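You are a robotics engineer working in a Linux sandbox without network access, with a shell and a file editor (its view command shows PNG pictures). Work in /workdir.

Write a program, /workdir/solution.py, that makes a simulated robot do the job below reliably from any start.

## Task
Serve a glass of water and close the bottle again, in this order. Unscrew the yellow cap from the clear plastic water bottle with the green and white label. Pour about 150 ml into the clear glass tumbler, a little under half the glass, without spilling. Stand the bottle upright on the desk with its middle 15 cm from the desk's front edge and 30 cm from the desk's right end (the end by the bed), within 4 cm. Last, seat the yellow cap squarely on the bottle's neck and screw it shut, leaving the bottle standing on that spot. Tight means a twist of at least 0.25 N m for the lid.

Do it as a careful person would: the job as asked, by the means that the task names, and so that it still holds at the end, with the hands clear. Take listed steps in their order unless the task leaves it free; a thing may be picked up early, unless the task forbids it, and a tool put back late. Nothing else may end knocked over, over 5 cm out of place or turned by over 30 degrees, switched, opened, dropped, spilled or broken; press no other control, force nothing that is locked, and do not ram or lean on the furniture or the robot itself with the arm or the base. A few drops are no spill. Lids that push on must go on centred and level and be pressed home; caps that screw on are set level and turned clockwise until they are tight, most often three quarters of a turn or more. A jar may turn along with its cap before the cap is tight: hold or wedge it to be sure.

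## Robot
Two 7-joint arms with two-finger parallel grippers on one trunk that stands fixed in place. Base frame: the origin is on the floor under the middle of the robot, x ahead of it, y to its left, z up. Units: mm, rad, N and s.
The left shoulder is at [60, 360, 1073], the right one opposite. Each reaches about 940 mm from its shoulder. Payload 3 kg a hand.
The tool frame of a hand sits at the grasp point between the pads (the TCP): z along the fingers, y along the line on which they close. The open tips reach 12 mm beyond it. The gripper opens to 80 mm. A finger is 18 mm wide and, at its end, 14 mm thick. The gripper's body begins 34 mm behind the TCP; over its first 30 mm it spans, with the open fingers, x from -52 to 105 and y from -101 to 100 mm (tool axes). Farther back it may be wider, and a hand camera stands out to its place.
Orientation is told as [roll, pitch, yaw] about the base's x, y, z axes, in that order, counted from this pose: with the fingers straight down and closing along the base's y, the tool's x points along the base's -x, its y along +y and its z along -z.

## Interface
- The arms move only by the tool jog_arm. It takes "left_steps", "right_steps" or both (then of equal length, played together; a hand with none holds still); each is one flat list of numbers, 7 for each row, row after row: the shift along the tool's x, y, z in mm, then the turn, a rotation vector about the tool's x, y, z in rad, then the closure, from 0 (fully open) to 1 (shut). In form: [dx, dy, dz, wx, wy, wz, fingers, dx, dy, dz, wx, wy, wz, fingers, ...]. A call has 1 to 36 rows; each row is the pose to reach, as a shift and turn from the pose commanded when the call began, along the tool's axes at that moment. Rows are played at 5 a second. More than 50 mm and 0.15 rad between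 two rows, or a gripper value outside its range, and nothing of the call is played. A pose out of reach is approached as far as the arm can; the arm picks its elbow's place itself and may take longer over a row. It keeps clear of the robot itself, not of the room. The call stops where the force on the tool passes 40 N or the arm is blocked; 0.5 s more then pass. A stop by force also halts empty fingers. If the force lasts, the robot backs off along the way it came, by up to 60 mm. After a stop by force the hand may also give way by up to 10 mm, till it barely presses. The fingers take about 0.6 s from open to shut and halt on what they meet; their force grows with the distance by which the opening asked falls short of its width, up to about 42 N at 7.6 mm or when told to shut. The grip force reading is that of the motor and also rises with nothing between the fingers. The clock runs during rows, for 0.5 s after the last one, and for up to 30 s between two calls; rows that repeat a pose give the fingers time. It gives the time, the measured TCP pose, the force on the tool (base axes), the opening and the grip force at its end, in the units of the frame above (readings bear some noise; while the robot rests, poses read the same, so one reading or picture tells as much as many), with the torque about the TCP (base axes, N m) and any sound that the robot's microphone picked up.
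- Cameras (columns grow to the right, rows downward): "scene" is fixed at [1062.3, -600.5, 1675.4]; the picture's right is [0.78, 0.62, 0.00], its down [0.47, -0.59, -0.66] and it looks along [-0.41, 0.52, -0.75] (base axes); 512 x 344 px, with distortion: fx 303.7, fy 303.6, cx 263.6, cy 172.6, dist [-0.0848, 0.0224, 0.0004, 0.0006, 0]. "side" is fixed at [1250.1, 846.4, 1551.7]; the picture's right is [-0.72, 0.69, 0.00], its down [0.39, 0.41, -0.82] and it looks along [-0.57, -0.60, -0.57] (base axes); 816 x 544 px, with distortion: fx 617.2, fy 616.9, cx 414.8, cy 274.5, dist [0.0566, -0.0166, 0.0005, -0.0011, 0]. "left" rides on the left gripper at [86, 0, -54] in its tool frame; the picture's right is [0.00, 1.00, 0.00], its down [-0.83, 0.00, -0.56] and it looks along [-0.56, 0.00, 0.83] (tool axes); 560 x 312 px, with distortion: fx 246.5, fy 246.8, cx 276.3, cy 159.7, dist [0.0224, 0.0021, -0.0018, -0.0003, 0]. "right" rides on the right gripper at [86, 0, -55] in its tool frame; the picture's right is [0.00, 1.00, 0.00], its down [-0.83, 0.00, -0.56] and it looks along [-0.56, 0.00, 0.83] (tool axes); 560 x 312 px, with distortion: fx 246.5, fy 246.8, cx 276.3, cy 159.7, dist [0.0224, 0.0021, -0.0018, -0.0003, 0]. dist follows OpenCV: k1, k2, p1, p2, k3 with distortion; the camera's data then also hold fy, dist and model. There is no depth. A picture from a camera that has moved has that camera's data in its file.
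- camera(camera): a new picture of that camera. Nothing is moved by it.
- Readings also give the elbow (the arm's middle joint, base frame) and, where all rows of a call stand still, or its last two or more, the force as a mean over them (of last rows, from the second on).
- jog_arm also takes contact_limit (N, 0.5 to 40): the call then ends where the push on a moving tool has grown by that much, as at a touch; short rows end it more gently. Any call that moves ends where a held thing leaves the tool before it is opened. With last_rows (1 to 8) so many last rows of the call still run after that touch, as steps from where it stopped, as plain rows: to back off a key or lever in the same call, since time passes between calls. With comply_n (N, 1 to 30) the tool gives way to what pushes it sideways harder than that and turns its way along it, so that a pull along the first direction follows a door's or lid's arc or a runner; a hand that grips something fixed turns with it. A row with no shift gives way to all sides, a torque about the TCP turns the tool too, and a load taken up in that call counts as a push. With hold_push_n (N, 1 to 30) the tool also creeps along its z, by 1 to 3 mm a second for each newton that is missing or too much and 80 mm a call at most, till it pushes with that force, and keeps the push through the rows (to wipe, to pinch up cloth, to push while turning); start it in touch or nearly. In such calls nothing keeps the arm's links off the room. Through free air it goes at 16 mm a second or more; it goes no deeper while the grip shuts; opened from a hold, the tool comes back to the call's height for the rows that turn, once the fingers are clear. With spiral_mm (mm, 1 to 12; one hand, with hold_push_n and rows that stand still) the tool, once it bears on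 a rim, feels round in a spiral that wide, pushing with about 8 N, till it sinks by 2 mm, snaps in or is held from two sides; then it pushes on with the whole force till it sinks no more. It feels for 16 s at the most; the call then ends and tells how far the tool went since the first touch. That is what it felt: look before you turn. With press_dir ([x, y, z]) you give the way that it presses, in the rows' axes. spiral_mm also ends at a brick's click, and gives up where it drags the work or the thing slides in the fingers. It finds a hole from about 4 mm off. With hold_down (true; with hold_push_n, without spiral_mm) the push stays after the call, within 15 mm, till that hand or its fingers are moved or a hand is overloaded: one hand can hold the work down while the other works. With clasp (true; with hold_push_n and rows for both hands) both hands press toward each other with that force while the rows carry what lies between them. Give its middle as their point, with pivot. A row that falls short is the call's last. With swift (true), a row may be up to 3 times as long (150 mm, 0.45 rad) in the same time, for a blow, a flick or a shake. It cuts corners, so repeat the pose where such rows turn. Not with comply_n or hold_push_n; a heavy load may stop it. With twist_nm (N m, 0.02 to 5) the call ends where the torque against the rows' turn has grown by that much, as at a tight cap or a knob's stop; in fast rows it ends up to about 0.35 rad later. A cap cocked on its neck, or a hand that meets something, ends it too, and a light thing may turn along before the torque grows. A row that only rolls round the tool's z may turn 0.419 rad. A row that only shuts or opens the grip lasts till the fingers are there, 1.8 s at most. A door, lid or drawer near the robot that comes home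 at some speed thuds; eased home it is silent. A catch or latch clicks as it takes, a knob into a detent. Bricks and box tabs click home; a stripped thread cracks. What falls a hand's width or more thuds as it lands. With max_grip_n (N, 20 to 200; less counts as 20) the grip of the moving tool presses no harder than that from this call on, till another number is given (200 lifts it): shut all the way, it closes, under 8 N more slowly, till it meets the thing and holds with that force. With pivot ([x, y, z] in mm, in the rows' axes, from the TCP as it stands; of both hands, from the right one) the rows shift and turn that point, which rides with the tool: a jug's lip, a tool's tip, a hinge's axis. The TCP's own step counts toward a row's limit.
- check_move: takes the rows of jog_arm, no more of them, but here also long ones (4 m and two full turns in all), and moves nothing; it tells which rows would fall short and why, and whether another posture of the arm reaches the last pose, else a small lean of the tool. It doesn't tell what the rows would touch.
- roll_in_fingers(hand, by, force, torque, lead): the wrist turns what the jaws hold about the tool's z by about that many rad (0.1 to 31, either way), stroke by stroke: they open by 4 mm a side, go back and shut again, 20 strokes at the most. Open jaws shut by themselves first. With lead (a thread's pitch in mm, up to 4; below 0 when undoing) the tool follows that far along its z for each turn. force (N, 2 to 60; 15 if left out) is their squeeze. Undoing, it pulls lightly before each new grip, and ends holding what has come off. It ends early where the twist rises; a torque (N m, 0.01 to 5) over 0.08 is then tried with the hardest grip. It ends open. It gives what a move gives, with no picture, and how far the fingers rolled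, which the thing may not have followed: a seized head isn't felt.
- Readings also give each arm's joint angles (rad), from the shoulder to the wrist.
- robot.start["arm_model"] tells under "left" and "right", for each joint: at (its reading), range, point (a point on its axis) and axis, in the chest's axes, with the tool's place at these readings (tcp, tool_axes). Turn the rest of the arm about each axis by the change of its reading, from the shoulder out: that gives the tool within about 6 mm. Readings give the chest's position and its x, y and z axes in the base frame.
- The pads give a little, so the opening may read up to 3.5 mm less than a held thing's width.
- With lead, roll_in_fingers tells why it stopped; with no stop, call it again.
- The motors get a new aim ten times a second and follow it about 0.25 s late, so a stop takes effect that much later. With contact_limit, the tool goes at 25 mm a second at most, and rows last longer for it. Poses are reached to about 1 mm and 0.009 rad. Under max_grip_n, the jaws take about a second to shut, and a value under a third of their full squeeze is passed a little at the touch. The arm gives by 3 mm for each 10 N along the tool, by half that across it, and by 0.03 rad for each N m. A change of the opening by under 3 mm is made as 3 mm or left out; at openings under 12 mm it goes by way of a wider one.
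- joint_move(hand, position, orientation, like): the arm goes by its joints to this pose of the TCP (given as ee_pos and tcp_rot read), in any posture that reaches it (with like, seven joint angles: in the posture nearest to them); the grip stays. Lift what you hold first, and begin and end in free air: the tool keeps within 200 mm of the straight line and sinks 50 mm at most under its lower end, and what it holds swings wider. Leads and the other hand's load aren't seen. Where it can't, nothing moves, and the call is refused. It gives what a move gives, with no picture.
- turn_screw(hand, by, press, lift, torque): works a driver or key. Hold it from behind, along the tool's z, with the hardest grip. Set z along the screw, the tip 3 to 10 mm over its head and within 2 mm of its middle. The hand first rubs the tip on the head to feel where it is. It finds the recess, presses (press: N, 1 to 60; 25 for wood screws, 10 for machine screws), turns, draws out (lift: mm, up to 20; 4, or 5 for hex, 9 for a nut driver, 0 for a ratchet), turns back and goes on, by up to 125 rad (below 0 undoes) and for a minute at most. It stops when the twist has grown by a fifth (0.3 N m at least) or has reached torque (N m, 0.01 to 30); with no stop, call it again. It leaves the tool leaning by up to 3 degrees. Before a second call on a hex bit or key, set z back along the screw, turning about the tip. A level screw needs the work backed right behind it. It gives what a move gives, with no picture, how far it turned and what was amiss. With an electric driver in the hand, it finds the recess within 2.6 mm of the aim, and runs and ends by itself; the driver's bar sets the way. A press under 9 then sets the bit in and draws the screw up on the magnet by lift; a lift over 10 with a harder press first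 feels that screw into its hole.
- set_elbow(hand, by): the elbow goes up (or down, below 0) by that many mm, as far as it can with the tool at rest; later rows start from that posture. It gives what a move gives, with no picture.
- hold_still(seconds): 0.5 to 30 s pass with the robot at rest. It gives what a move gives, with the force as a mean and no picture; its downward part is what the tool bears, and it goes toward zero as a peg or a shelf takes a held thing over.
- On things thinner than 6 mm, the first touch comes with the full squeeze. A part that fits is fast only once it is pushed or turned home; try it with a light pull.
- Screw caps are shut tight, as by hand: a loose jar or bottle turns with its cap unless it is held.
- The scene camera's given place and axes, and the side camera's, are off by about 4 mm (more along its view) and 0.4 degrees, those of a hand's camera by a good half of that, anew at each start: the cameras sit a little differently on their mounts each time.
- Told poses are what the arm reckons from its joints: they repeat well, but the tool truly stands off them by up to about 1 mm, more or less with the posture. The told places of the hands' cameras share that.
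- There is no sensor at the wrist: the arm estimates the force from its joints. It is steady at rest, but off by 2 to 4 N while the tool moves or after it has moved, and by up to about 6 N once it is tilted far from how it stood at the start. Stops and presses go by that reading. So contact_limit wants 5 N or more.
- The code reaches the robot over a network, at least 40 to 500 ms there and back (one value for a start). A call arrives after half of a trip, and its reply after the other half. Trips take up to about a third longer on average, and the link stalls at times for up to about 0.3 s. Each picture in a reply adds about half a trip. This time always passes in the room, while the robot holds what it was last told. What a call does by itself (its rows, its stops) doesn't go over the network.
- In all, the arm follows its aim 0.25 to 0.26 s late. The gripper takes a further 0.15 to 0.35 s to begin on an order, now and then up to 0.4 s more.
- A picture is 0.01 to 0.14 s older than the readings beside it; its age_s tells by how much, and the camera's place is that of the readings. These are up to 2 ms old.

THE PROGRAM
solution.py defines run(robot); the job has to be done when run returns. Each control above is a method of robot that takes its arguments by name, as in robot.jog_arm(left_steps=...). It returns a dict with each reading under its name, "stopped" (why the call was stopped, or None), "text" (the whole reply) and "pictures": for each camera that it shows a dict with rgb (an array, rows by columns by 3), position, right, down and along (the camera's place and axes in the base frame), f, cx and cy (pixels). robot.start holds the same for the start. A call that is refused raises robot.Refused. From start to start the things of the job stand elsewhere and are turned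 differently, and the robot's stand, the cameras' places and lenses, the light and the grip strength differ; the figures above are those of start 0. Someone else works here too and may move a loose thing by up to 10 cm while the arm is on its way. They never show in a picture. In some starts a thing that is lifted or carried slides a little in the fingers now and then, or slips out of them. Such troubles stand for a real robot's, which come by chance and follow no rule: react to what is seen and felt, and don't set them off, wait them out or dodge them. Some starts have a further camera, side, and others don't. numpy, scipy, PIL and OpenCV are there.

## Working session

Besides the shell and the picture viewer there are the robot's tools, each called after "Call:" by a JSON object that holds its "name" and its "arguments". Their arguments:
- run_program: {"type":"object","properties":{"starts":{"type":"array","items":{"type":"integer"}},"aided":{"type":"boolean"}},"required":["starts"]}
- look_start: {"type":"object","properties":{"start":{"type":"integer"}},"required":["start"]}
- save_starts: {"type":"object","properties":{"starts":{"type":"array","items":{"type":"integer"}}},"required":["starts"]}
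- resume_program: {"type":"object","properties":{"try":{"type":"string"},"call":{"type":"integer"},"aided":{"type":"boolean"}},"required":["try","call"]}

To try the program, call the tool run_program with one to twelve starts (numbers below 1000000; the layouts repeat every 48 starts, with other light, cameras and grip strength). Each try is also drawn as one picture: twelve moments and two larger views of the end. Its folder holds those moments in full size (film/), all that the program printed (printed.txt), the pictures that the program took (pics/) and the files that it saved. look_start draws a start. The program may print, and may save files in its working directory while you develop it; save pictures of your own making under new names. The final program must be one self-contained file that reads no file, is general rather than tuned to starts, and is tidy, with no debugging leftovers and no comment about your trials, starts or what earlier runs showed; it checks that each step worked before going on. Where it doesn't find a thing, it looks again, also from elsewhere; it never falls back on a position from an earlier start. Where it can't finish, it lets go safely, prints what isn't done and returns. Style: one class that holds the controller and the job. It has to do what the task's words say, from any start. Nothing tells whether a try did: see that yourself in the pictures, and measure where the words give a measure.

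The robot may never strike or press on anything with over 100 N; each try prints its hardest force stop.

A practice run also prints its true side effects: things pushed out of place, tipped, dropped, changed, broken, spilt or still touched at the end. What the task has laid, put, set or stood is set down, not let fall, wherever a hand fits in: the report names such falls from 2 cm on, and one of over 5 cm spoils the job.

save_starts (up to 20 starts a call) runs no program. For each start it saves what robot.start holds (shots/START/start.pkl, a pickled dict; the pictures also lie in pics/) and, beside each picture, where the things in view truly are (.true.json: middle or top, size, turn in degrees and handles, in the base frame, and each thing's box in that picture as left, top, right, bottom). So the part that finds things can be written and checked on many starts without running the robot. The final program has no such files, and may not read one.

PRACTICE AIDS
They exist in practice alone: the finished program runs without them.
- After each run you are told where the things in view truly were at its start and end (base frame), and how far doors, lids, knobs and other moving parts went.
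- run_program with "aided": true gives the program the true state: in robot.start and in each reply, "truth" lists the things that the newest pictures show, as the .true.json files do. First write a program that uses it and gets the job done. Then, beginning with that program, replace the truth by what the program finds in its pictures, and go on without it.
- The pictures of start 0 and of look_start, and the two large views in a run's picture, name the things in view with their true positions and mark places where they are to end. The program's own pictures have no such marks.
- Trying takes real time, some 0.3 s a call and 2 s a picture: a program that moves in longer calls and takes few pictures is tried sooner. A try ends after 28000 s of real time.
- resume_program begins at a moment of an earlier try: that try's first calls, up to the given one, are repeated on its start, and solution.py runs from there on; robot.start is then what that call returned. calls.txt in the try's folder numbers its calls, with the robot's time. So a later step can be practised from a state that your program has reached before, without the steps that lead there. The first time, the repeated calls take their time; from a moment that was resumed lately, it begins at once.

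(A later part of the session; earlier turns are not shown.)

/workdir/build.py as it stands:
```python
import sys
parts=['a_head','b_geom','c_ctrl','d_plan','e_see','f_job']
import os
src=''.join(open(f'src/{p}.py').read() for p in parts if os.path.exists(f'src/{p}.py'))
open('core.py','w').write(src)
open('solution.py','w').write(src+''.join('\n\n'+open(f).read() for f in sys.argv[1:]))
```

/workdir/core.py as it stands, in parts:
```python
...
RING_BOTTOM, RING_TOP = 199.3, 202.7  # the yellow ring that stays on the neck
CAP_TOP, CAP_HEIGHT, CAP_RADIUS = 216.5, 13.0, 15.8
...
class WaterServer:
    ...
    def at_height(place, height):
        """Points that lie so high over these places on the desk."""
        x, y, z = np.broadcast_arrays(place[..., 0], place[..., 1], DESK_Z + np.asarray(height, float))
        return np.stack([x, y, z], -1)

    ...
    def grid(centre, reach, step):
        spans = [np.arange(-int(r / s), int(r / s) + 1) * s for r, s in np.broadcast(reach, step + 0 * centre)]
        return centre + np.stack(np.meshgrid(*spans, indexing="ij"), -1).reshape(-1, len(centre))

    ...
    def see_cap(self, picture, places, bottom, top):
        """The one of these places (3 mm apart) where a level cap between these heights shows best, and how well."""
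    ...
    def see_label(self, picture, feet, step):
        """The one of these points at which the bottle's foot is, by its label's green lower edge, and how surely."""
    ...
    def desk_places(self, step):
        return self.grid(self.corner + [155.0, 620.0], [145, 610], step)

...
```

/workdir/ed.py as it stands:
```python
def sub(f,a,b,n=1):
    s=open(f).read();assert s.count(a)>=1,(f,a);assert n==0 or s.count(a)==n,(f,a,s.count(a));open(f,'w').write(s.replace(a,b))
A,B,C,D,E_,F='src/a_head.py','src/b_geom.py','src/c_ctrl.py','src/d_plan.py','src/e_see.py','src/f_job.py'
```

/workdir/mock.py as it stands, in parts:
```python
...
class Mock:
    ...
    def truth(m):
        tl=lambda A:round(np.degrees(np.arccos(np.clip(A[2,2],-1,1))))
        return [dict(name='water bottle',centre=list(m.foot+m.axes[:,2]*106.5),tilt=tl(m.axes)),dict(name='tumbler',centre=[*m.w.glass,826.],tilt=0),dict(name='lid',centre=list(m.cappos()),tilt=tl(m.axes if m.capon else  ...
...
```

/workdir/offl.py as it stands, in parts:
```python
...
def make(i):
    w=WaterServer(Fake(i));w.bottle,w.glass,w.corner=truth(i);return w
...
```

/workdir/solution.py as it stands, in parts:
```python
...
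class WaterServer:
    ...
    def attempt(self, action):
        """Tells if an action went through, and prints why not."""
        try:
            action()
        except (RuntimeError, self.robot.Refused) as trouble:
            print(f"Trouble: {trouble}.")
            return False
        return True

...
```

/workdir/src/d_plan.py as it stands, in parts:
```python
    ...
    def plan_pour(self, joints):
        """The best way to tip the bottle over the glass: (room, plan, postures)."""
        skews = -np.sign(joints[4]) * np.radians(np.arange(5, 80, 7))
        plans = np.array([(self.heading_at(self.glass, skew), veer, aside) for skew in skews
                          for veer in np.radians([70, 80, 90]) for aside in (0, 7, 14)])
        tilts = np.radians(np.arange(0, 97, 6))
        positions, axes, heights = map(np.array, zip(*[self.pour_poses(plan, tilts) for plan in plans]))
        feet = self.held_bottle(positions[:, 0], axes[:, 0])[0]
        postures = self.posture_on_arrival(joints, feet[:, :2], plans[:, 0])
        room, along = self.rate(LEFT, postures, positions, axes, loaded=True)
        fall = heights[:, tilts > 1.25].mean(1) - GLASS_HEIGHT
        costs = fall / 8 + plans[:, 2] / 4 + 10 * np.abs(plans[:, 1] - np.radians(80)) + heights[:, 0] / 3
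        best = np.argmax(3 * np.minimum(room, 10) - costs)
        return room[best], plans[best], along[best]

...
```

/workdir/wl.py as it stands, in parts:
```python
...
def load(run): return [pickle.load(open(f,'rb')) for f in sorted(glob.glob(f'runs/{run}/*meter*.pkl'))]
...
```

View /tmp/af.png

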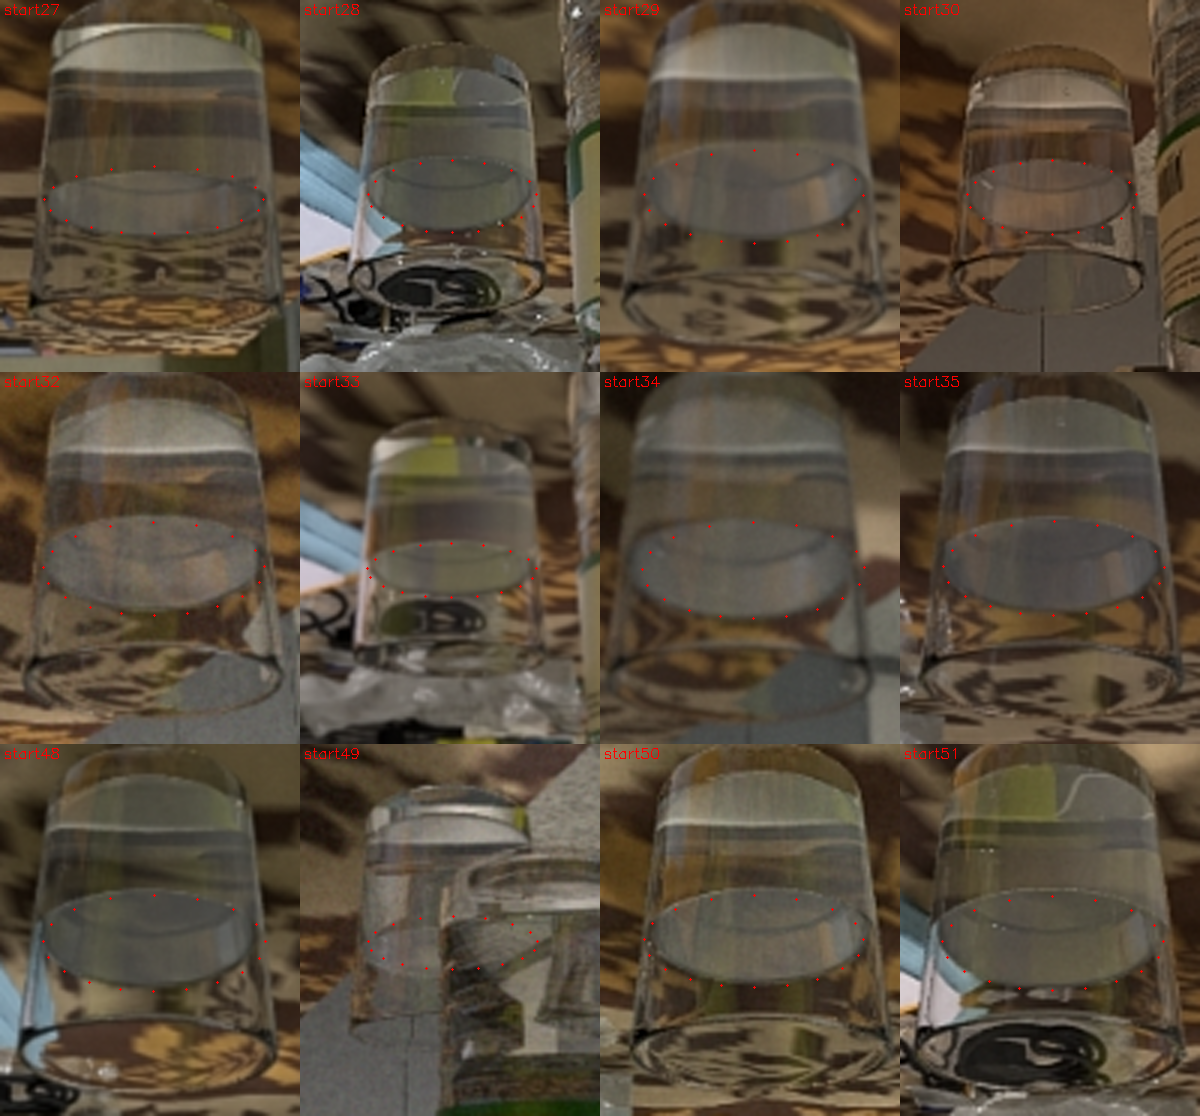

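```bash
cd /workdir && python3 - <<'EOF'
from ed import *
sub(F,"except (RuntimeError, self.robot.Refused) as trouble:","except (RuntimeError, ValueError, IndexError, self.robot.Refused) as trouble:")
EOF
python3 build.py && cp solution.py final_v1.py && python3 -c "import solution" && wc -l solution.py && grep -nE "open\(|pickle|truth|print\(" solution.py; tail -5 solution.py
```

```text
1481 solution.py
1449:            print("The shut bottle no longer shows on its spot.")
1463:            print(f"Trouble: {trouble}.")
1477:            print(f"Not done: {', '.join(STEPS[self.steps_done:])}.")
            print(f"Not done: {', '.join(STEPS[self.steps_done:])}.")


def run(robot):
    WaterServer(robot).serve()
```

Call:
{"name": "run_program", "arguments": {"starts": [36,37,38,39,40,41,42,43,44,45,46,47]}}

```text
start 36: the program ran to its end; ended at 243 s after 146 calls; force stops 0; side effects: none; picture: runs/022_start36/film.png
truly, at the start (base frame, mm): water bottle middle [814.0, 46.0, 886.0], turned -76.0 degrees; tumbler middle [703.0, 118.0, 826.0], turned 135.0 degrees; front desk strip top [755.0, 185.0, 780.0], turned -90.0 degrees; lid middle [814.0, 46.0, 990.0], turned -76.0 degrees
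truly, at the end (base frame, mm): water bottle middle [774.0, -184.0, 886.0], turned -79.0 degrees; tumbler middle [703.0, 118.0, 826.0], turned 135.0 degrees; front desk strip top [755.0, 185.0, 780.0], turned -90.0 degrees; lid middle [774.0, -184.0, 990.0], turned -134.0 degrees
truly, parts that move: lower blue folder cover turns from 0 (shut) to 178 (open) degrees: -0 at the start, -0 to -0 on the way, -0 at the end; upper blue folder cover turns from 0 (shut) to 178 (open) degrees: -0 at the start, -0 to -0 on the way, -0 at the end; yellow folder cover turns from 0 (shut) to 178 (open) degrees: -0 at the start, -0 to -0 on the way, -0 at the end; number pad zero key slides from 0 (shut) to 3 (open) mm: -0 at the start, -0 to -0 on the way, -0 at the end

start 37: the program ran to its end; ended at 241 s after 159 calls; force stops 0; side effects: none; picture: runs/022_start37/film.png
truly, at the start (base frame, mm): water bottle middle [827.0, 361.0, 886.0], turned 46.0 degrees; tumbler middle [697.0, 284.0, 826.0], turned -94.0 degrees; front desk strip top [755.0, 235.0, 780.0], turned -90.0 degrees; lid middle [827.0, 361.0, 990.0], turned 46.0 degrees
truly, at the end (base frame, mm): water bottle middle [771.0, -136.0, 886.0], turned 13.0 degrees; tumbler middle [697.0, 284.0, 826.0], turned -94.0 degrees; front desk strip top [755.0, 235.0, 780.0], turned -90.0 degrees; lid middle [771.0, -136.0, 990.0], turned 44.0 degrees
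truly, parts that move: socket one switch turns from -11 (shut) to 11 (open) degrees: -11 at the start, -11 to -11 on the way, -11 at the end; socket two switch turns from -11 (shut) to 11 (open) degrees: -11 at the start, -11 to -11 on the way, -11 at the end; lower blue folder cover turns from 0 (shut) to 178 (open) degrees: -0 at the start, -0 to -0 on the way, -0 at the end; number pad zero key slides from 0 (shut) to 3 (open) mm: -0 at the start, -0 to -0 on the way, -0 at the end; right key slides from 0 (shut) to 3 (open) mm: -0 at the start, -0 to -0 on the way, -0 at the end; number pad dot key slides from 0 (shut) to 3 (open) mm: -0 at the start, -0 to -0 on the way, -0 at the end; down key slides from 0 (shut) to 3 (open) mm: -0 at the start, -0 to -0 on the way, -0 at the end; left key slides from 0 (shut) to 3 (open) mm: -0 at the start, -0 to -0 on the way, -0 at the end

start 38: the program ran to its end; ended at 184 s after 97 calls; force stops 0; side effects: none; picture: runs/022_start38/film.png
truly, at the start (base frame, mm): water bottle middle [840.0, 221.0, 886.0], turned 2.0 degrees; tumbler middle [694.0, -287.0, 826.0], turned 106.0 degrees; front desk strip top [755.0, 185.0, 780.0], turned -90.0 degrees; lid middle [840.0, 221.0, 990.0], turned 2.0 degrees
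truly, at the end (base frame, mm): water bottle middle [699.0, 59.0, 886.0], turned -6.0 degrees; tumbler middle [694.0, -287.0, 826.0], turned 106.0 degrees; front desk strip top [755.0, 185.0, 780.0], turned -90.0 degrees; lid middle [762.0, -392.0, 786.0], turned -85.0 degrees
truly, parts that move: lower blue folder cover turns from 0 (shut) to 178 (open) degrees: -0 at the start, -0 to -0 on the way, -0 at the end; upper blue folder cover turns from 0 (shut) to 178 (open) degrees: -0 at the start, -0 to -0 on the way, -0 at the end; left key slides from 0 (shut) to 3 (open) mm: -0 at the start, -0 to -0 on the way, -0 at the end; right ctrl key slides from 0 (shut) to 3 (open) mm: -0 at the start, -0 to -0 on the way, -0 at the end; down key slides from 0 (shut) to 3 (open) mm: -0 at the start, -0 to -0 on the way, -0 at the end; right key slides from 0 (shut) to 3 (open) mm: -0 at the start, -0 to -0 on the way, -0 at the end; number pad zero key slides from 0 (shut) to 3 (open) mm: -0 at the start, -0 to -0 on the way, -0 at the end; number pad dot key slides from 0 (shut) to 3 (open) mm: -0 at the start, -0 to -0 on the way, -0 at the end
Trouble: there is no room to tip the bottle over the glass.
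Trouble: there is no room to tip the bottle over the glass.
Trouble: there is no room to tip the bottle over the glass.
Not done: pouring the water, standing the bottle on its spot, screwing the cap shut.

start 39: the program ran to its end; ended at 315 s after 165 calls; force stops 0; side effects: none; picture: runs/022_start39/film.png
truly, at the start (base frame, mm): water bottle middle [773.0, 382.0, 886.0], turned -30.0 degrees; tumbler middle [644.0, 231.0, 826.0], turned 40.0 degrees; front desk strip top [705.0, 235.0, 780.0], turned -90.0 degrees; lid middle [773.0, 382.0, 990.0], turned -30.0 degrees
truly, at the end (base frame, mm): water bottle middle [723.0, -138.0, 886.0], turned -55.0 degrees; tumbler middle [644.0, 231.0, 826.0], turned 40.0 degrees; front desk strip top [705.0, 235.0, 780.0], turned -90.0 degrees; lid middle [723.0, -138.0, 990.0], turned -10.0 degrees
truly, parts that move: socket one switch turns from -11 (shut) to 11 (open) degrees: -11 at the start, -11 to -11 on the way, -11 at the end; socket two switch turns from -11 (shut) to 11 (open) degrees: -11 at the start, -11 to -11 on the way, -11 at the end; lower blue folder cover turns from 0 (shut) to 178 (open) degrees: -0 at the start, -0 to -0 on the way, -0 at the end; upper blue folder cover turns from 0 (shut) to 178 (open) degrees: -0 at the start, -0 to -0 on the way, -0 at the end; yellow folder cover turns from 0 (shut) to 178 (open) degrees: -0 at the start, -0 to -0 on the way, -0 at the end; number pad zero key slides from 0 (shut) to 3 (open) mm: -0 at the start, -0 to -0 on the way, -0 at the end

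start 40: the program ran to its end; ended at 257 s after 147 calls; force stops 0; side effects: none; picture: runs/022_start40/film.png
truly, at the start (base frame, mm): water bottle middle [699.0, 372.0, 886.0], turned 116.0 degrees; tumbler middle [682.0, 235.0, 826.0], turned 69.0 degrees; front desk strip top [705.0, 235.0, 780.0], turned -90.0 degrees; lid middle [699.0, 372.0, 990.0], turned 116.0 degrees
truly, at the end (base frame, mm): water bottle middle [719.0, -137.0, 886.0], turned 72.0 degrees; tumbler middle [682.0, 235.0, 826.0], turned 69.0 degrees; front desk strip top [705.0, 235.0, 780.0], turned -90.0 degrees; lid middle [719.0, -137.0, 990.0], turned 160.0 degrees
truly, parts that move: socket one switch turns from -11 (shut) to 11 (open) degrees: -11 at the start, -11 to -11 on the way, -11 at the end; number pad enter key slides from 0 (shut) to 3 (open) mm: -0 at the start, -0 to -0 on the way, -0 at the end; lower blue folder cover turns from 0 (shut) to 178 (open) degrees: -0 at the start, -0 to -0 on the way, -0 at the end; upper blue folder cover turns from 0 (shut) to 178 (open) degrees: -0 at the start, -0 to -0 on the way, -0 at the end; yellow folder cover turns from 0 (shut) to 178 (open) degrees: -0 at the start, -0 to -0 on the way, -0 at the end; number pad zero key slides from 0 (shut) to 3 (open) mm: -0 at the start, -0 to -0 on the way, -0 at the end

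start 41: the program ran to its end; ended at 282 s after 161 calls; force stops 0; side effects: none; picture: runs/022_start41/film.png
truly, at the start (base frame, mm): water bottle middle [843.0, 360.0, 886.0], turned 159.0 degrees; tumbler middle [861.0, 24.0, 826.0], turned -45.0 degrees; front desk strip top [805.0, 185.0, 780.0], turned -90.0 degrees
truly, at the end (base frame, mm): water bottle middle [806.0, -173.0, 886.0], turned 132.0 degrees; tumbler middle [861.0, 24.0, 826.0], turned -45.0 degrees; front desk strip top [805.0, 185.0, 780.0], turned -90.0 degrees; lid middle [806.0, -173.0, 990.0], turned -160.0 degrees
truly, parts that move: lower blue folder cover turns from 0 (shut) to 178 (open) degrees: -0 at the start, -0 to -0 on the way, -0 at the end; upper blue folder cover turns from 0 (shut) to 178 (open) degrees: -0 at the start, -0 to -0 on the way, -0 at the end; yellow folder cover turns from 0 (shut) to 178 (open) degrees: -0 at the start, -0 to -0 on the way, -0 at the end; socket one switch turns from -11 (shut) to 11 (open) degrees: -11 at the start, -11 to -11 on the way, -11 at the end; socket two switch turns from -11 (shut) to 11 (open) degrees: -11 at the start, -11 to -11 on the way, -11 at the end; number pad zero key slides from 0 (shut) to 3 (open) mm: -0 at the start, -0 to -0 on the way, -0 at the end; right key slides from 0 (shut) to 3 (open) mm: -0 at the start, -0 to -0 on the way, -0 at the end; down key slides from 0 (shut) to 3 (open) mm: -0 at the start, -0 to -0 on the way, -0 at the end

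start 42: the program ran to its end; ended at 271 s after 169 calls; force stops 0; side effects: none; picture: runs/022_start42/film.png
truly, at the start (base frame, mm): water bottle middle [662.0, 298.0, 886.0], turned -98.0 degrees; tumbler middle [687.0, 91.0, 826.0], turned 155.0 degrees; front desk strip top [755.0, 235.0, 780.0], turned -90.0 degrees; lid middle [662.0, 298.0, 990.0], turned -98.0 degrees
truly, at the end (base frame, mm): water bottle middle [773.0, -138.0, 886.0], turned -97.0 degrees; tumbler middle [687.0, 91.0, 826.0], turned 155.0 degrees; front desk strip top [755.0, 235.0, 780.0], turned -90.0 degrees; lid middle [773.0, -138.0, 990.0], turned -47.0 degrees
truly, parts that move: lower blue folder cover turns from 0 (shut) to 178 (open) degrees: -0 at the start, -0 to -0 on the way, -0 at the end; upper blue folder cover turns from 0 (shut) to 178 (open) degrees: -0 at the start, -0 to -0 on the way, -0 at the end; yellow folder cover turns from 0 (shut) to 178 (open) degrees: -0 at the start, -0 to -0 on the way, -0 at the end; number pad dot key slides from 0 (shut) to 3 (open) mm: -0 at the start, -0 to -0 on the way, -0 at the end; number pad enter key slides from 0 (shut) to 3 (open) mm: -0 at the start, -0 to -0 on the way, -0 at the end; number pad plus key slides from 0 (shut) to 3 (open) mm: -0 at the start, -0 to -0 on the way, -0 at the end; number pad zero key slides from 0 (shut) to 3 (open) mm: -0 at the start, -0 to -0 on the way, -0 at the end; right key slides from 0 (shut) to 3 (open) mm: -0 at the start, -0 to -0 on the way, -0 at the end

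start 43: the program ran to its end; ended at 238 s after 144 calls; force stops 0; side effects: none; picture: runs/022_start43/film.png
truly, at the start (base frame, mm): water bottle middle [690.0, 387.0, 886.0], turned 40.0 degrees; tumbler middle [780.0, 55.0, 826.0], turned 158.0 degrees; front desk strip top [705.0, 235.0, 780.0], turned -90.0 degrees; lid middle [690.0, 387.0, 990.0], turned 40.0 degrees
truly, at the end (base frame, mm): water bottle middle [720.0, -130.0, 886.0], turned 11.0 degrees; tumbler middle [780.0, 55.0, 826.0], turned 158.0 degrees; front desk strip top [705.0, 235.0, 780.0], turned -90.0 degrees; lid middle [720.0, -130.0, 990.0], turned 80.0 degrees
truly, parts that move: lower blue folder cover turns from 0 (shut) to 178 (open) degrees: -0 at the start, -0 to -0 on the way, -0 at the end; upper blue folder cover turns from 0 (shut) to 178 (open) degrees: -0 at the start, -0 to -0 on the way, -0 at the end; yellow folder cover turns from 0 (shut) to 178 (open) degrees: -0 at the start, -0 to -0 on the way, -0 at the end; socket one switch turns from -11 (shut) to 11 (open) degrees: -11 at the start, -11 to -11 on the way, -11 at the end; number pad zero key slides from 0 (shut) to 3 (open) mm: -0 at the start, -0 to -0 on the way, -0 at the end; right key slides from 0 (shut) to 3 (open) mm: -0 at the start, -0 to -0 on the way, -0 at the end; number pad dot key slides from 0 (shut) to 3 (open) mm: -0 at the start, -0 to -0 on the way, -0 at the end; down key slides from 0 (shut) to 3 (open) mm: -0 at the start, -0 to -0 on the way, -0 at the end

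start 44: the program ran to its end; ended at 385 s after 202 calls; force stops 0; side effects: none; picture: runs/022_start44/film.png
truly, at the start (base frame, mm): water bottle middle [715.0, 403.0, 886.0], turned -85.0 degrees; tumbler middle [820.0, 321.0, 826.0], turned 26.0 degrees; front desk strip top [805.0, 185.0, 780.0], turned -90.0 degrees; lid middle [715.0, 403.0, 990.0], turned -85.0 degrees
truly, at the end (base frame, mm): water bottle middle [806.0, -170.0, 886.0], turned -108.0 degrees; tumbler middle [820.0, 321.0, 826.0], turned 26.0 degrees; front desk strip top [805.0, 185.0, 780.0], turned -90.0 degrees; lid middle [806.0, -170.0, 990.0], turned -85.0 degrees
truly, parts that move: socket one switch turns from -11 (shut) to 11 (open) degrees: -11 at the start, -11 to -11 on the way, -11 at the end; lower blue folder cover turns from 0 (shut) to 178 (open) degrees: -0 at the start, -0 to -0 on the way, -0 at the end; number pad zero key slides from 0 (shut) to 3 (open) mm: -0 at the start, -0 to -0 on the way, -0 at the end; upper blue folder cover turns from 0 (shut) to 178 (open) degrees: -0 at the start, -0 to -0 on the way, -0 at the end; yellow folder cover turns from 0 (shut) to 178 (open) degrees: -0 at the start, -0 to -0 on the way, -0 at the end
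Trouble: the bottle is not where it was seen.

start 45: the program ran to its end; ended at 513 s after 254 calls; force stops 0; side effects: none; picture: runs/022_start45/film.png
truly, at the start (base frame, mm): water bottle middle [702.0, 161.0, 886.0], turned 4.0 degrees; tumbler middle [789.0, 32.0, 826.0], turned 18.0 degrees; front desk strip top [755.0, 185.0, 780.0], turned -90.0 degrees; lid middle [702.0, 161.0, 990.0], turned 4.0 degrees
truly, at the end (base frame, mm): water bottle middle [770.0, -186.0, 886.0], turned -19.0 degrees; tumbler middle [789.0, 32.0, 826.0], turned 18.0 degrees; front desk strip top [755.0, 185.0, 780.0], turned -90.0 degrees; lid middle [770.0, -186.0, 990.0], turned 58.0 degrees
truly, parts that move: lower blue folder cover turns from 0 (shut) to 178 (open) degrees: -0 at the start, -0 to -0 on the way, -0 at the end; upper blue folder cover turns from 0 (shut) to 178 (open) degrees: -0 at the start, -0 to -0 on the way, -0 at the end; yellow folder cover turns from 0 (shut) to 178 (open) degrees: -0 at the start, -0 to -0 on the way, -0 at the end; right key slides from 0 (shut) to 3 (open) mm: -0 at the start, -0 to -0 on the way, -0 at the end
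Trouble: the bottle is not where it was seen.
Trouble: the bottle is not where it was seen.

start 46: the program ran to its end; ended at 237 s after 119 calls; force stops 0; side effects: none; picture: runs/022_start46/film.png
truly, at the start (base frame, mm): water bottle middle [825.0, 64.0, 886.0], turned 1.0 degrees; tumbler middle [919.0, -181.0, 826.0], turned 149.0 degrees; front desk strip top [805.0, 185.0, 780.0], turned -90.0 degrees; lid middle [825.0, 64.0, 990.0], turned 1.0 degrees
truly, at the end (base frame, mm): water bottle middle [749.0, -16.0, 886.0], turned -3.0 degrees; tumbler middle [919.0, -181.0, 826.0], turned 149.0 degrees; front desk strip top [805.0, 185.0, 780.0], turned -90.0 degrees; lid middle [766.0, -358.0, 786.0], turned -80.0 degrees
truly, parts that move: lower blue folder cover turns from 0 (shut) to 178 (open) degrees: -0 at the start, -0 to -0 on the way, -0 at the end; upper blue folder cover turns from 0 (shut) to 178 (open) degrees: -0 at the start, -0 to -0 on the way, -0 at the end; yellow folder cover turns from 0 (shut) to 178 (open) degrees: -0 at the start, -0 to -0 on the way, -0 at the end; left key slides from 0 (shut) to 3 (open) mm: -0 at the start, -0 to -0 on the way, -0 at the end; number pad zero key slides from 0 (shut) to 3 (open) mm: -0 at the start, -0 to -0 on the way, -0 at the end
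Trouble: there is no room to tip the bottle over the glass.
Trouble: there is no room to tip the bottle over the glass.
Trouble: there is no room to tip the bottle over the glass.
Not done: pouring the water, standing the bottle on its spot, screwing the cap shut.

start 47: the program ran to its end; ended at 241 s after 161 calls; force stops 0; side effects: none; picture: runs/022_start47/film.png
truly, at the start (base frame, mm): water bottle middle [775.0, 489.0, 886.0], turned -23.0 degrees; tumbler middle [681.0, 165.0, 826.0], turned -32.0 degrees; front desk strip top [755.0, 235.0, 780.0], turned -90.0 degrees
truly, at the end (base frame, mm): water bottle middle [770.0, -139.0, 886.0], turned -47.0 degrees; tumbler middle [681.0, 165.0, 826.0], turned -32.0 degrees; front desk strip top [755.0, 235.0, 780.0], turned -90.0 degrees; lid middle [770.0, -139.0, 990.0], turned -35.0 degrees
truly, parts that move: socket one switch turns from -11 (shut) to 11 (open) degrees: -11 at the start, -11 to -11 on the way, -11 at the end; socket two switch turns from -11 (shut) to 11 (open) degrees: -11 at the start, -11 to -11 on the way, -11 at the end; socket three switch turns from -11 (shut) to 11 (open) degrees: -11 at the start, -11 to -11 on the way, -11 at the end; lower blue folder cover turns from 0 (shut) to 178 (open) degrees: -0 at the start, -0 to -0 on the way, -0 at the end; upper blue folder cover turns from 0 (shut) to 178 (open) degrees: -0 at the start, -0 to -0 on the way, -0 at the end; number pad zero key slides from 0 (shut) to 3 (open) mm: -0 at the start, -0 to -0 on the way, -0 at the end; right key slides from 0 (shut) to 3 (open) mm: -0 at the start, -0 to -0 on the way, -0 at the end; number pad dot key slides from 0 (shut) to 3 (open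) mm: -0 at the start, -0 to -0 on the way, -0 at the end
```

Call:
{"name": "save_starts", "arguments": {"starts": [36,37,38,39,40,41,42,43,44,45,46,47]}}

```text
shots/36: start.pkl, pics/000_scene.true.json, pics/000_right.true.json, pics/000_left.true.json, pics/000_side.true.json
shots/37: start.pkl, pics/000_scene.true.json, pics/000_right.true.json, pics/000_left.true.json, pics/000_side.true.json
shots/38: start.pkl, pics/000_scene.true.json, pics/000_right.true.json, pics/000_left.true.json, pics/000_side.true.json
shots/39: start.pkl, pics/000_scene.true.json, pics/000_right.true.json, pics/000_left.true.json, pics/000_side.true.json
shots/40: start.pkl, pics/000_scene.true.json, pics/000_right.true.json, pics/000_left.true.json, pics/000_side.true.json
shots/41: start.pkl, pics/000_scene.true.json, pics/000_right.true.json, pics/000_left.true.json, pics/000_side.true.json
shots/42: start.pkl, pics/000_scene.true.json, pics/000_right.true.json, pics/000_left.true.json, pics/000_side.true.json
shots/43: start.pkl, pics/000_scene.true.json, pics/000_right.true.json, pics/000_left.true.json, pics/000_side.true.json
shots/44: start.pkl, pics/000_scene.true.json, pics/000_right.true.json, pics/000_left.true.json, pics/000_side.true.json
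shots/45: start.pkl, pics/000_scene.true.json, pics/000_right.true.json, pics/000_left.true.json, pics/000_side.true.json
shots/46: start.pkl, pics/000_scene.true.json, pics/000_right.true.json, pics/000_left.true.json, pics/000_side.true.json
shots/47: start.pkl, pics/000_scene.true.json, pics/000_right.true.json, pics/000_left.true.json, pics/000_side.true.json
```

View /workdir/runs/022_start45/film.png

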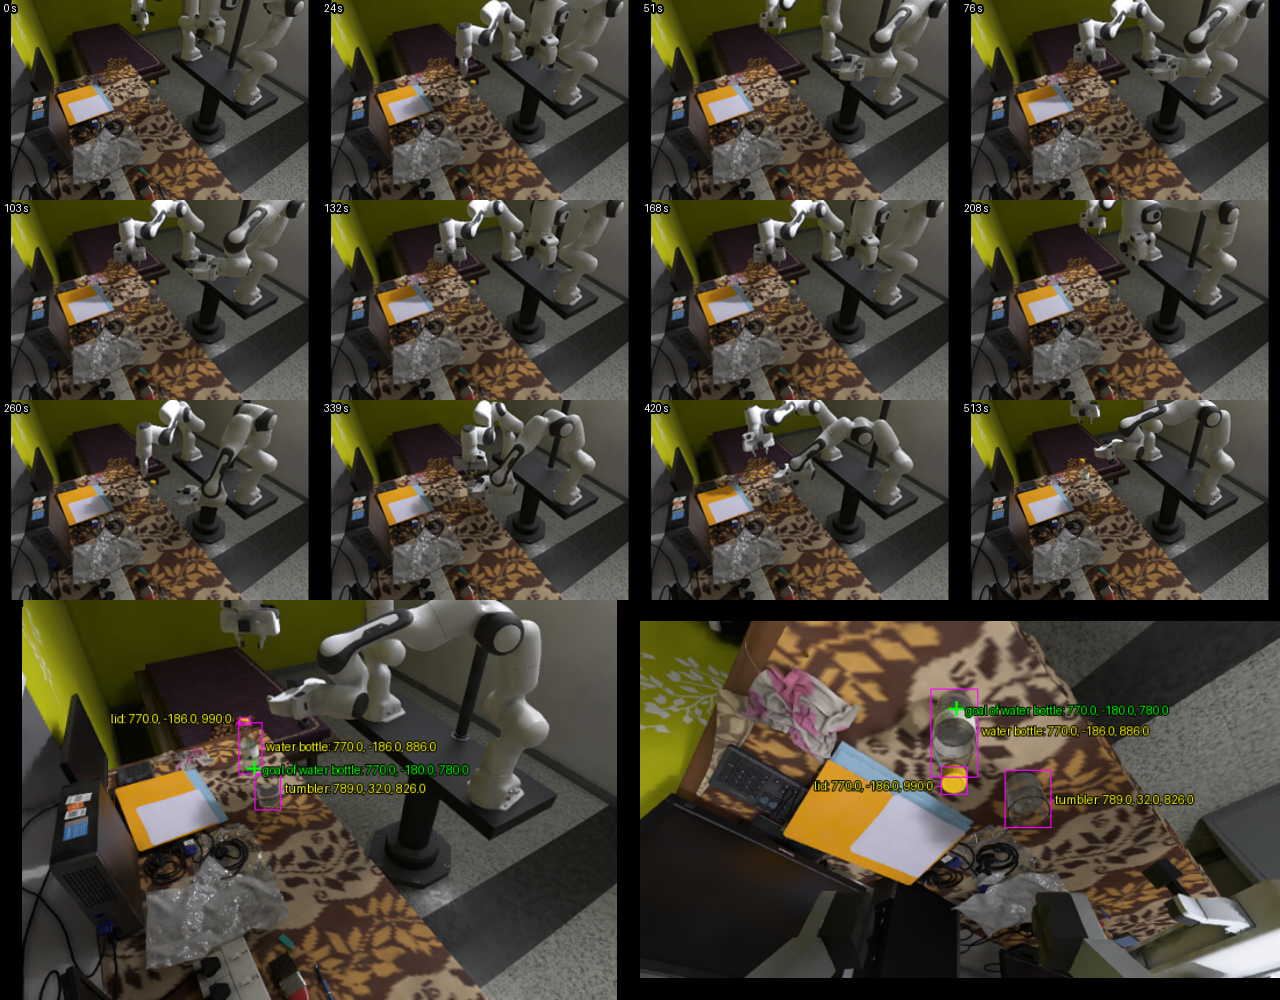

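```bash
cd /workdir && cat offl.py | head -30; cat mk.sh; sed -n 1,60p runs/022_start45/calls.txt | cut -c1-160; ls runs/022_start45/pics | head -60 | tr '\n' ' '
```

```text
import pickle, json, glob, numpy as np, time, sys
import core
from core import *
np.set_printoptions(precision=2,suppress=True,linewidth=200)
class Fake:
    def __init__(s,i): s.start=pickle.load(open(f'shots/{i}/start.pkl','rb'))
def truth(i):
    th={}
    for f in glob.glob(f'shots/{i}/pics/*.true.json'):
        for t in json.load(open(f))['things']: th[t['name']]=t
    return np.array(th['water bottle']['centre'][:2]),np.array(th['tumbler']['centre'][:2]),np.array(th['front desk strip']['top'][:2])-[135,665]
def make(i):
    w=WaterServer(Fake(i));w.bottle,w.glass,w.corner=truth(i);return w
if __name__=='__main__':
  for i in range(36):
    w=make(i);t=time.time();s=f'{i:2d} '
    for side in (1,-1):
        g=w.plan_grasp(side);k=w.plan_work_spot(g[3]);p=w.plan_pour(k[3]);f=w.plan_final_spot(p[2][0])
        h=w.pour_poses(p[1],np.radians([70.,85]))[2]-92
        s+=f'| {side:+d} g{g[0]:4.0f} w{k[0]:4.0f} p{p[0]:4.0f} ({np.degrees(p[1][0]):4.0f} {np.degrees(p[1][1]):.0f} {p[1][2]:2.0f} h{h[0]:3.0f}{h[1]:3.0f}) f{f[0]:4.0f} off{np.linalg.norm(f[1]-w.corner-SPOT_FROM_CORNER):3.0f} '
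    print(s,f'{time.time()-t:.1f}s')
#!/bin/bash
cd /workdir
OMP_NUM_THREADS=1 python3 mock.py "range(0,36,2)" "${1:-lambda i:{\}}" > /tmp/m1.txt 2>&1 & OMP_NUM_THREADS=1 python3 mock.py "range(1,36,2)" "${1:-lambda i:{\}}" > /tmp/m2.txt 2>&1; wait
sort -n /tmp/m1.txt /tmp/m2.txt | grep -v ' ok .*{}' | cut -c1-330; echo "clean: $(cat /tmp/m1.txt /tmp/m2.txt | grep -c ' ok .*{}')"
1 1.9 s jog_arm
2 2.2 s camera
3 6.0 s jog_arm
4 6.3 s camera
5 8.2 s jog_arm
6 8.6 s camera
7 12.0 s jog_arm
8 18.4 s jog_arm
9 18.8 s camera
10 23.6 s jog_arm
11 23.9 s camera
12 27.2 s jog_arm
13 27.6 s camera
14 32.5 s joint_move
15 34.8 s jog_arm
16 35.1 s camera
17 37.9 s jog_arm
18 40.2 s jog_arm
19 40.5 s camera
20 42.0 s joint_move
21 44.5 s jog_arm
22 44.8 s camera
23 47.6 s jog_arm
24 51.2 s jog_arm
25 55.1 s joint_move
26 57.7 s jog_arm
27 58.1 s camera
28 61.2 s jog_arm
29 64.8 s jog_arm
30 65.1 s camera
31 70.1 s joint_move
32 72.4 s jog_arm
33 72.7 s camera
34 75.6 s jog_arm
35 78.4 s jog_arm
36 82.3 s joint_move
37 84.9 s jog_arm
38 85.3 s camera
39 88.4 s jog_arm
40 92.7 s jog_arm
41 93.0 s camera
42 98.0 s joint_move
43 100.3 s jog_arm
44 100.6 s camera
45 103.3 s jog_arm
46 107.0 s jog_arm
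47 110.9 s joint_move
48 113.9 s jog_arm
49 114.2 s camera
50 118.1 s jog_arm
51 118.4 s camera
52 121.2 s jog_arm
53 121.6 s camera
54 125.1 s jog_arm
55 132.4 s jog_arm
56 132.8 s camera
57 137.6 s jog_arm
58 137.9 s camera
59 141.2 s jog_arm
60 141.6 s camera
000_left.json 000_left.png 000_right.json 000_right.png 000_scene.json 000_scene.png 000_side.json 000_side.png 002_right.json 002_right.png 005_right.json 005_right.png 007_left.json 007_left.png 012_right.json 012_right.png 015_right.json 015_right.png 017_right.json 017_right.png 021_left.json 021_left.png 025_right.json 025_right.png 029_left.json 029_left.png 036_left.json 036_left.png 040_right.json 040_right.png 044_left.json 044_left.png 051_left.json 051_left.png 055_right.json 055_right.png 059_left.json 059_left.png 066_right.json 066_right.png 069_right.json 069_right.png 071_left.json 071_left.png 076_right.json 076_right.png 078_right.json 078_right.png 081_right.json 081_right.png 085_left.json 085_left.png 091_left.json 091_left.png 094_right.json 094_right.png 098_left.json 098_left.png 102_right.json 102_right.png 
```

```bash
cd /workdir && cat runs/022_start45/pics/021_left.json | head -c 700; echo; cat > lp.py <<'EOF'
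import json,glob,sys,cv2,numpy as np
from offl import *
from PIL import Image
def loadpic(f):
    j=json.load(open(f[:-3]+'json'));p={k:(np.array(v) if isinstance(v,list) else v) for k,v in j.items()};p['rgb']=np.array(Image.open(f).convert('RGB'));return p
if __name__=='__main__':
    run=sys.argv[1];i=int(run.split('start')[1])%48;w=make(i);ims=[]
    print('true',w.bottle,w.glass,w.corner)
    for f in sorted(glob.glob(f'runs/{run}/pics/*_left.png'))[1:int(sys.argv[2])]:
        p=loadpic(f);step=np.array([2.,2,1.5])
        if p['along'][2]<-.5: r=w.see_cap(p,w.desk_places(3.),RING_BOTTOM,CAP_TOP);k='cap'
        else: r=w.see_label(p,w.grid(w.at_height(w.bottle,0),[120,120,3],step),step);k='label'
        print(f[-12:],k,r[0],round(r[1],2),'cam',p['position'])
        im=p['rgb'].copy();cv2.putText(im,f[-12:],(3,14),0,.5,(255,0,0),1);ims.append(im)
    ims=ims[:6];ims+=[0*ims[0]]*(-len(ims)%2)
    cv2.imwrite('/tmp/lp.png',np.vstack([np.hstack(ims[i:i+2]) for i in range(0,len(ims),2)])[...,::-1])
EOF
python3 lp.py 022_start44 12;python3 lp.py 022_start45 22
```

```text
{"position": [579.9, 301.7, 844.6], "right": [0.7601, 0.6498, 0.0016], "down": [-0.2875, 0.3341, 0.8977], "along": [0.5828, -0.6827, 0.4408], "f": 246.5, "cx": 276.3, "cy": 159.7, "fy": 246.8, "dist": [0.0224, 0.0021, -0.0018, -0.0003, 0], "model": "radial", "age_s": 0.04}
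true [715. 403.] [820. 321.] [ 670. -480.]
007_left.png cap [713.3  402.56] 0.91 cam [ 565.7  269.7 1244.3]
021_left.png label [742.73 381.62 780.06] 0.66 cam [552.2 491.  845.1]
029_left.png label [714.58 403.92 776.  ] 0.8 cam [582.5 474.9 844.8]
036_left.png label [743.23 381.77 779.79] 0.65 cam [551.9 490.7 844.9]
044_left.png label [713.73 404.63 775.86] 0.78 cam [582.  474.9 845.5]
056_left.png cap [712.8  402.02] 0.93 cam [ 565.3  269.8 1243.3]
069_left.png label [712.63 405.65 776.06] 0.77 cam [551.6 488.7 844.4]
077_left.png label [734.87 386.52 780.21] 0.65 cam [581.9 476.8 844.5]
079_left.png label [714.1  404.52 775.5 ] 0.81 cam [627.4 447.9 836.4]
081_left.png label [714.07 404.62 775.34] 0.83 cam [642.8 446.6 834.7]
085_left.png label [718.67 402.1  776.14] 0.89 cam [653.6 439.1 835.6]
true [702. 161.] [789.  32.] [ 620. -480.]
007_left.png cap [698.62 159.86] 0.92 cam [ 565.5  270.  1244.2]
021_left.png label [680.53 179.62 776.  ] 0.62 cam [579.9 301.7 844.6]
029_left.png label [636.78 210.35 777.09] 0.53 cam [559.2 316.2 844.7]
036_left.png cap [698.66 159.94] 0.92 cam [ 564.1  270.8 1247.4]
044_left.png label [664.92 187.08 776.43] 0.57 cam [578.5 298.9 844.6]
051_left.png cap [698.56 159.62] 0.91 cam [ 564.4  270.1 1246.1]
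059_left.png label [681.7  178.8  775.92] 0.62 cam [580.7 300.1 845.3]
071_left.png cap [698.24 159.58] 0.92 cam [ 564.1  271.4 1245.5]
085_left.png label [643.17 205.5  776.94] 0.54 cam [579.3 299.4 844.2]
091_left.png cap [698.72 159.5 ] 0.93 cam [ 564.6  269.9 1245.3]
098_left.png label [684.88 175.22 775.96] 0.63 cam [579.4 298.7 845.5]
105_left.png label [658.77 192.23 776.75] 0.58 cam [555.9 317.6 845.3]
112_left.png label [626.25 216.05 777.14] 0.53 cam [531.5 330.6 844.9]
118_left.png cap [698.86 159.82] 0.93 cam [ 565.1  272.1 1245.7]
129_left.png cap [698.56 159.9 ] 0.91 cam [ 564.5  271.4 1245.5]
141_left.png label [680.7  178.15 775.91] 0.61 cam [580.2 299.8 845. ]
148_left.png label [686.7  181.8  776.25] 0.62 cam [557.7 317.5 846.2]
150_left.png label [698.58 165.08 775.39] 0.95 cam [603.4 267.8 834.9]
152_left.png label [699.63 163.78 775.56] 0.9 cam [643.9 229.  834.6]
155_left.png label [702.88 160.05 776.25] 0.92 cam [654.2 216.  835.4]
166_left.png label [691.02 141.17 775.36] 0.99 cam [611.7 232.  835.4]
```

View /tmp/lp.png

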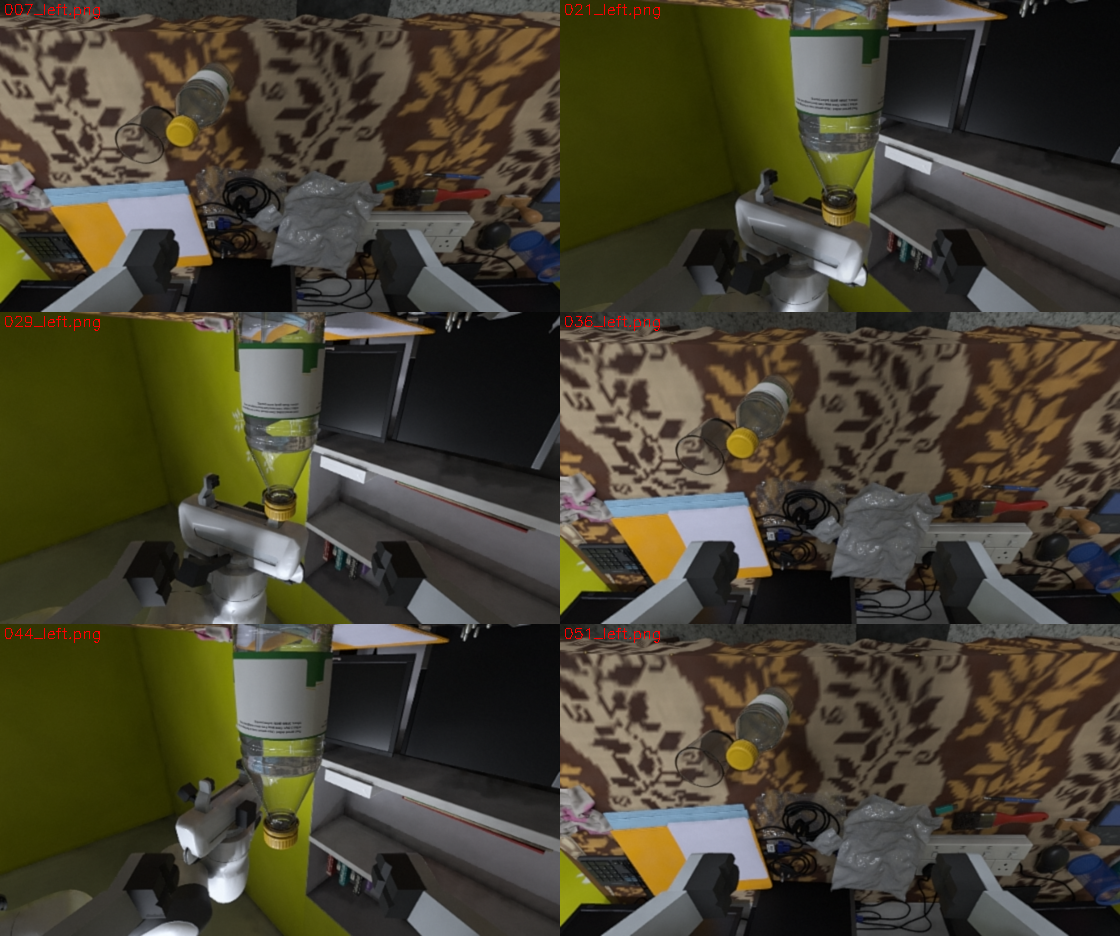

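```bash
cd /workdir && cat > lb.py <<'EOF'
import glob,pickle,sys,time
from lp import *
import re
def data():
    out=[]
    for f in sorted(glob.glob('runs/019*/*sight_bottle*.pkl')+glob.glob('runs/02[01]*/*sight_bottle*.pkl')):
        D=pickle.load(open(f,'rb'))
        if 'water bottle' in D['truth']: out.append((f[5:20],D['pic'],np.array(D['truth']['water bottle']['centre'][:2],float)))
    for i in range(36,48):
        b=truth(i)[0];n=0
        for f in sorted(glob.glob(f'runs/022_start{i}/pics/*_left.png'))[1:]:
            p=loadpic(f)
            if p['along'][2]>.3 and np.linalg.norm(p['position'][:2]-b)>85 and n<(20 if i in(44,45) else 3) and int(f[-12:-9])<(153 if i==45 else 82 if i==44 else 45): out.append((f[5:16]+f[-13:-9],p,b));n+=1
    return out
if __name__=='__main__':
    w=make(0);step=np.array([2.,2,1.5]);rows=[];t=time.time()
    for name,p,b in data():
        d=np.linalg.norm(p['position'][:2]-b);u=(b-p['position'][:2])/d
        reach=120 if d>150 else 50 if d>100 else 14
        r=[]
        for zr in (3,9):
            f,c=w.see_label(p,w.grid(w.at_height(b+[1,1.],0),[reach,reach,zr],step),step);r+=[(f[:2]-b)@u,f[2]-780,c]
        rows.append([d]+r)
        if max(abs(r[0]),abs(r[3]))>7 or min(r[2],r[5])<.6: print(name,round(d),np.round(r,2))
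    rows=np.array(rows);print(len(rows),time.time()-t)
    for lo,hi in((0,100),(100,150),(150,400)):
        m=rows[(rows[:,0]>lo)&(rows[:,0]<=hi)];print(lo,len(m),'mean',m[:,1:].mean(0),'sd',m[:,1:].std(0),'min',m[:,1:].min(0),'max',m[:,1:].max(0))
EOF
timeout 570 python3 lb.py
```

```text
019_start11/008 128 [-1.61 -1.71  0.67 13.71  4.49  0.67]
019_start5/008_ 121 [ 4.12 -0.8   0.68 10.79  4.7   0.71]
020_start17/044 123 [0.36 0.12 0.73 7.17 5.45 0.74]
020_start22/013 130 [-9.24 -3.46  0.99 -9.24 -3.46  0.99]
020_start22/014 93 [-7.29 -3.11  0.92 -7.29 -3.11  0.92]
020_start22/050 142 [-9.64 -3.54  0.99 -9.64 -3.54  0.99]
020_start22/051 94 [-7.27 -3.19  0.91 -7.27 -3.19  0.91]
020_start22/054 132 [-8.7  -3.42  0.98 -8.7  -3.42  0.98]
020_start22/055 93 [-7.49 -3.35  0.95 -7.49 -3.35  0.95]
020_start25/008 126 [38.05  0.19  0.91 38.05  0.19  0.91]
021_start33/007 186 [13.06  0.15  0.71 -1.44 -4.25  0.73]
021_start34/009 85 [16.06 -1.12  0.85 16.06 -1.12  0.85]
021_start51/009 82 [16.62  0.4   0.81 16.62  0.4   0.81]
022_start36/020 189 [-21.85  -3.51   0.58   3.66  -4.34   0.94]
022_start38/042 214 [-160.9     3.65    0.04 -149.97    8.14    0.25]
022_start43/043 212 [-173.72   -7.3     0.   -171.83  -14.24    0.  ]
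022_start44/021 185 [35.24  0.06  0.66 -1.62 -4.29  0.76]
022_start44/036 185 [34.92 -0.21  0.65 -0.08 -4.32  0.73]
022_start44/069 185 [32.35  0.26  0.65 -3.33 -3.94  0.77]
022_start44/077 152 [25.89  0.24  0.65 -0.64 -4.32  0.8 ]
022_start45/021 186 [-26.04  -4.02   0.62  -5.68  -4.48   0.99]
022_start45/029 211 [-80.61  -2.91   0.53  -3.21  -4.76   0.94]
022_start45/044 185 [-44.83  -3.56   0.57  -3.28  -4.84   0.95]
022_start45/059 185 [-25.42  -4.12   0.62  -5.94  -4.57   0.99]
022_start45/085 185 [-72.33  -3.06   0.54  -4.77  -4.74   0.99]
022_start45/098 184 [-22.77  -4.01   0.63  -5.06  -4.56   0.99]
022_start45/105 214 [-51.51  -3.25   0.58  -4.78  -4.79   0.96]
022_start45/112 240 [-92.53  -2.86   0.53  -3.36  -5.1    0.95]
022_start45/141 185 [-25.12  -4.18   0.62  -2.3   -4.69   0.97]
022_start45/148 213 [-25.9   -3.8    0.62  -5.64  -4.5    0.94]
022_start46/021 191 [-31.11  -4.14   0.6   -5.45  -4.93   0.96]
022_start46/029 219 [-45.96  -3.8    0.59  -2.06  -4.85   0.95]
022_start46/031 160 [24.53 -3.62  0.7  -6.89 -5.05  0.97]
255 90.31354451179504
0 95 mean [-0.3  -0.91  0.86 -0.24 -1.05  0.87] sd [3.47 2.06 0.07 3.49 2.36 0.06] min [-7.49 -4.5   0.67 -7.49 -5.01  0.7 ] max [16.62  4.31  0.98 16.62  7.67  0.98]
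100 98 mean [-0.32 -1.29  0.88 -0.17 -1.33  0.89] sd [4.82 1.86 0.09 5.17 2.18 0.08] min [-9.64 -4.67  0.67 -9.64 -4.88  0.67] max [38.05  3.51  1.   38.05  5.45  1.  ]
150 62 mean [-12.09  -1.97   0.77  -6.43  -2.6    0.87] sd [36.82  1.99  0.2  28.46  2.79  0.16] min [-173.72   -7.3     0.   -171.83  -14.24    0.  ] max [35.24  3.65  1.    5.03  8.14  1.  ]
```

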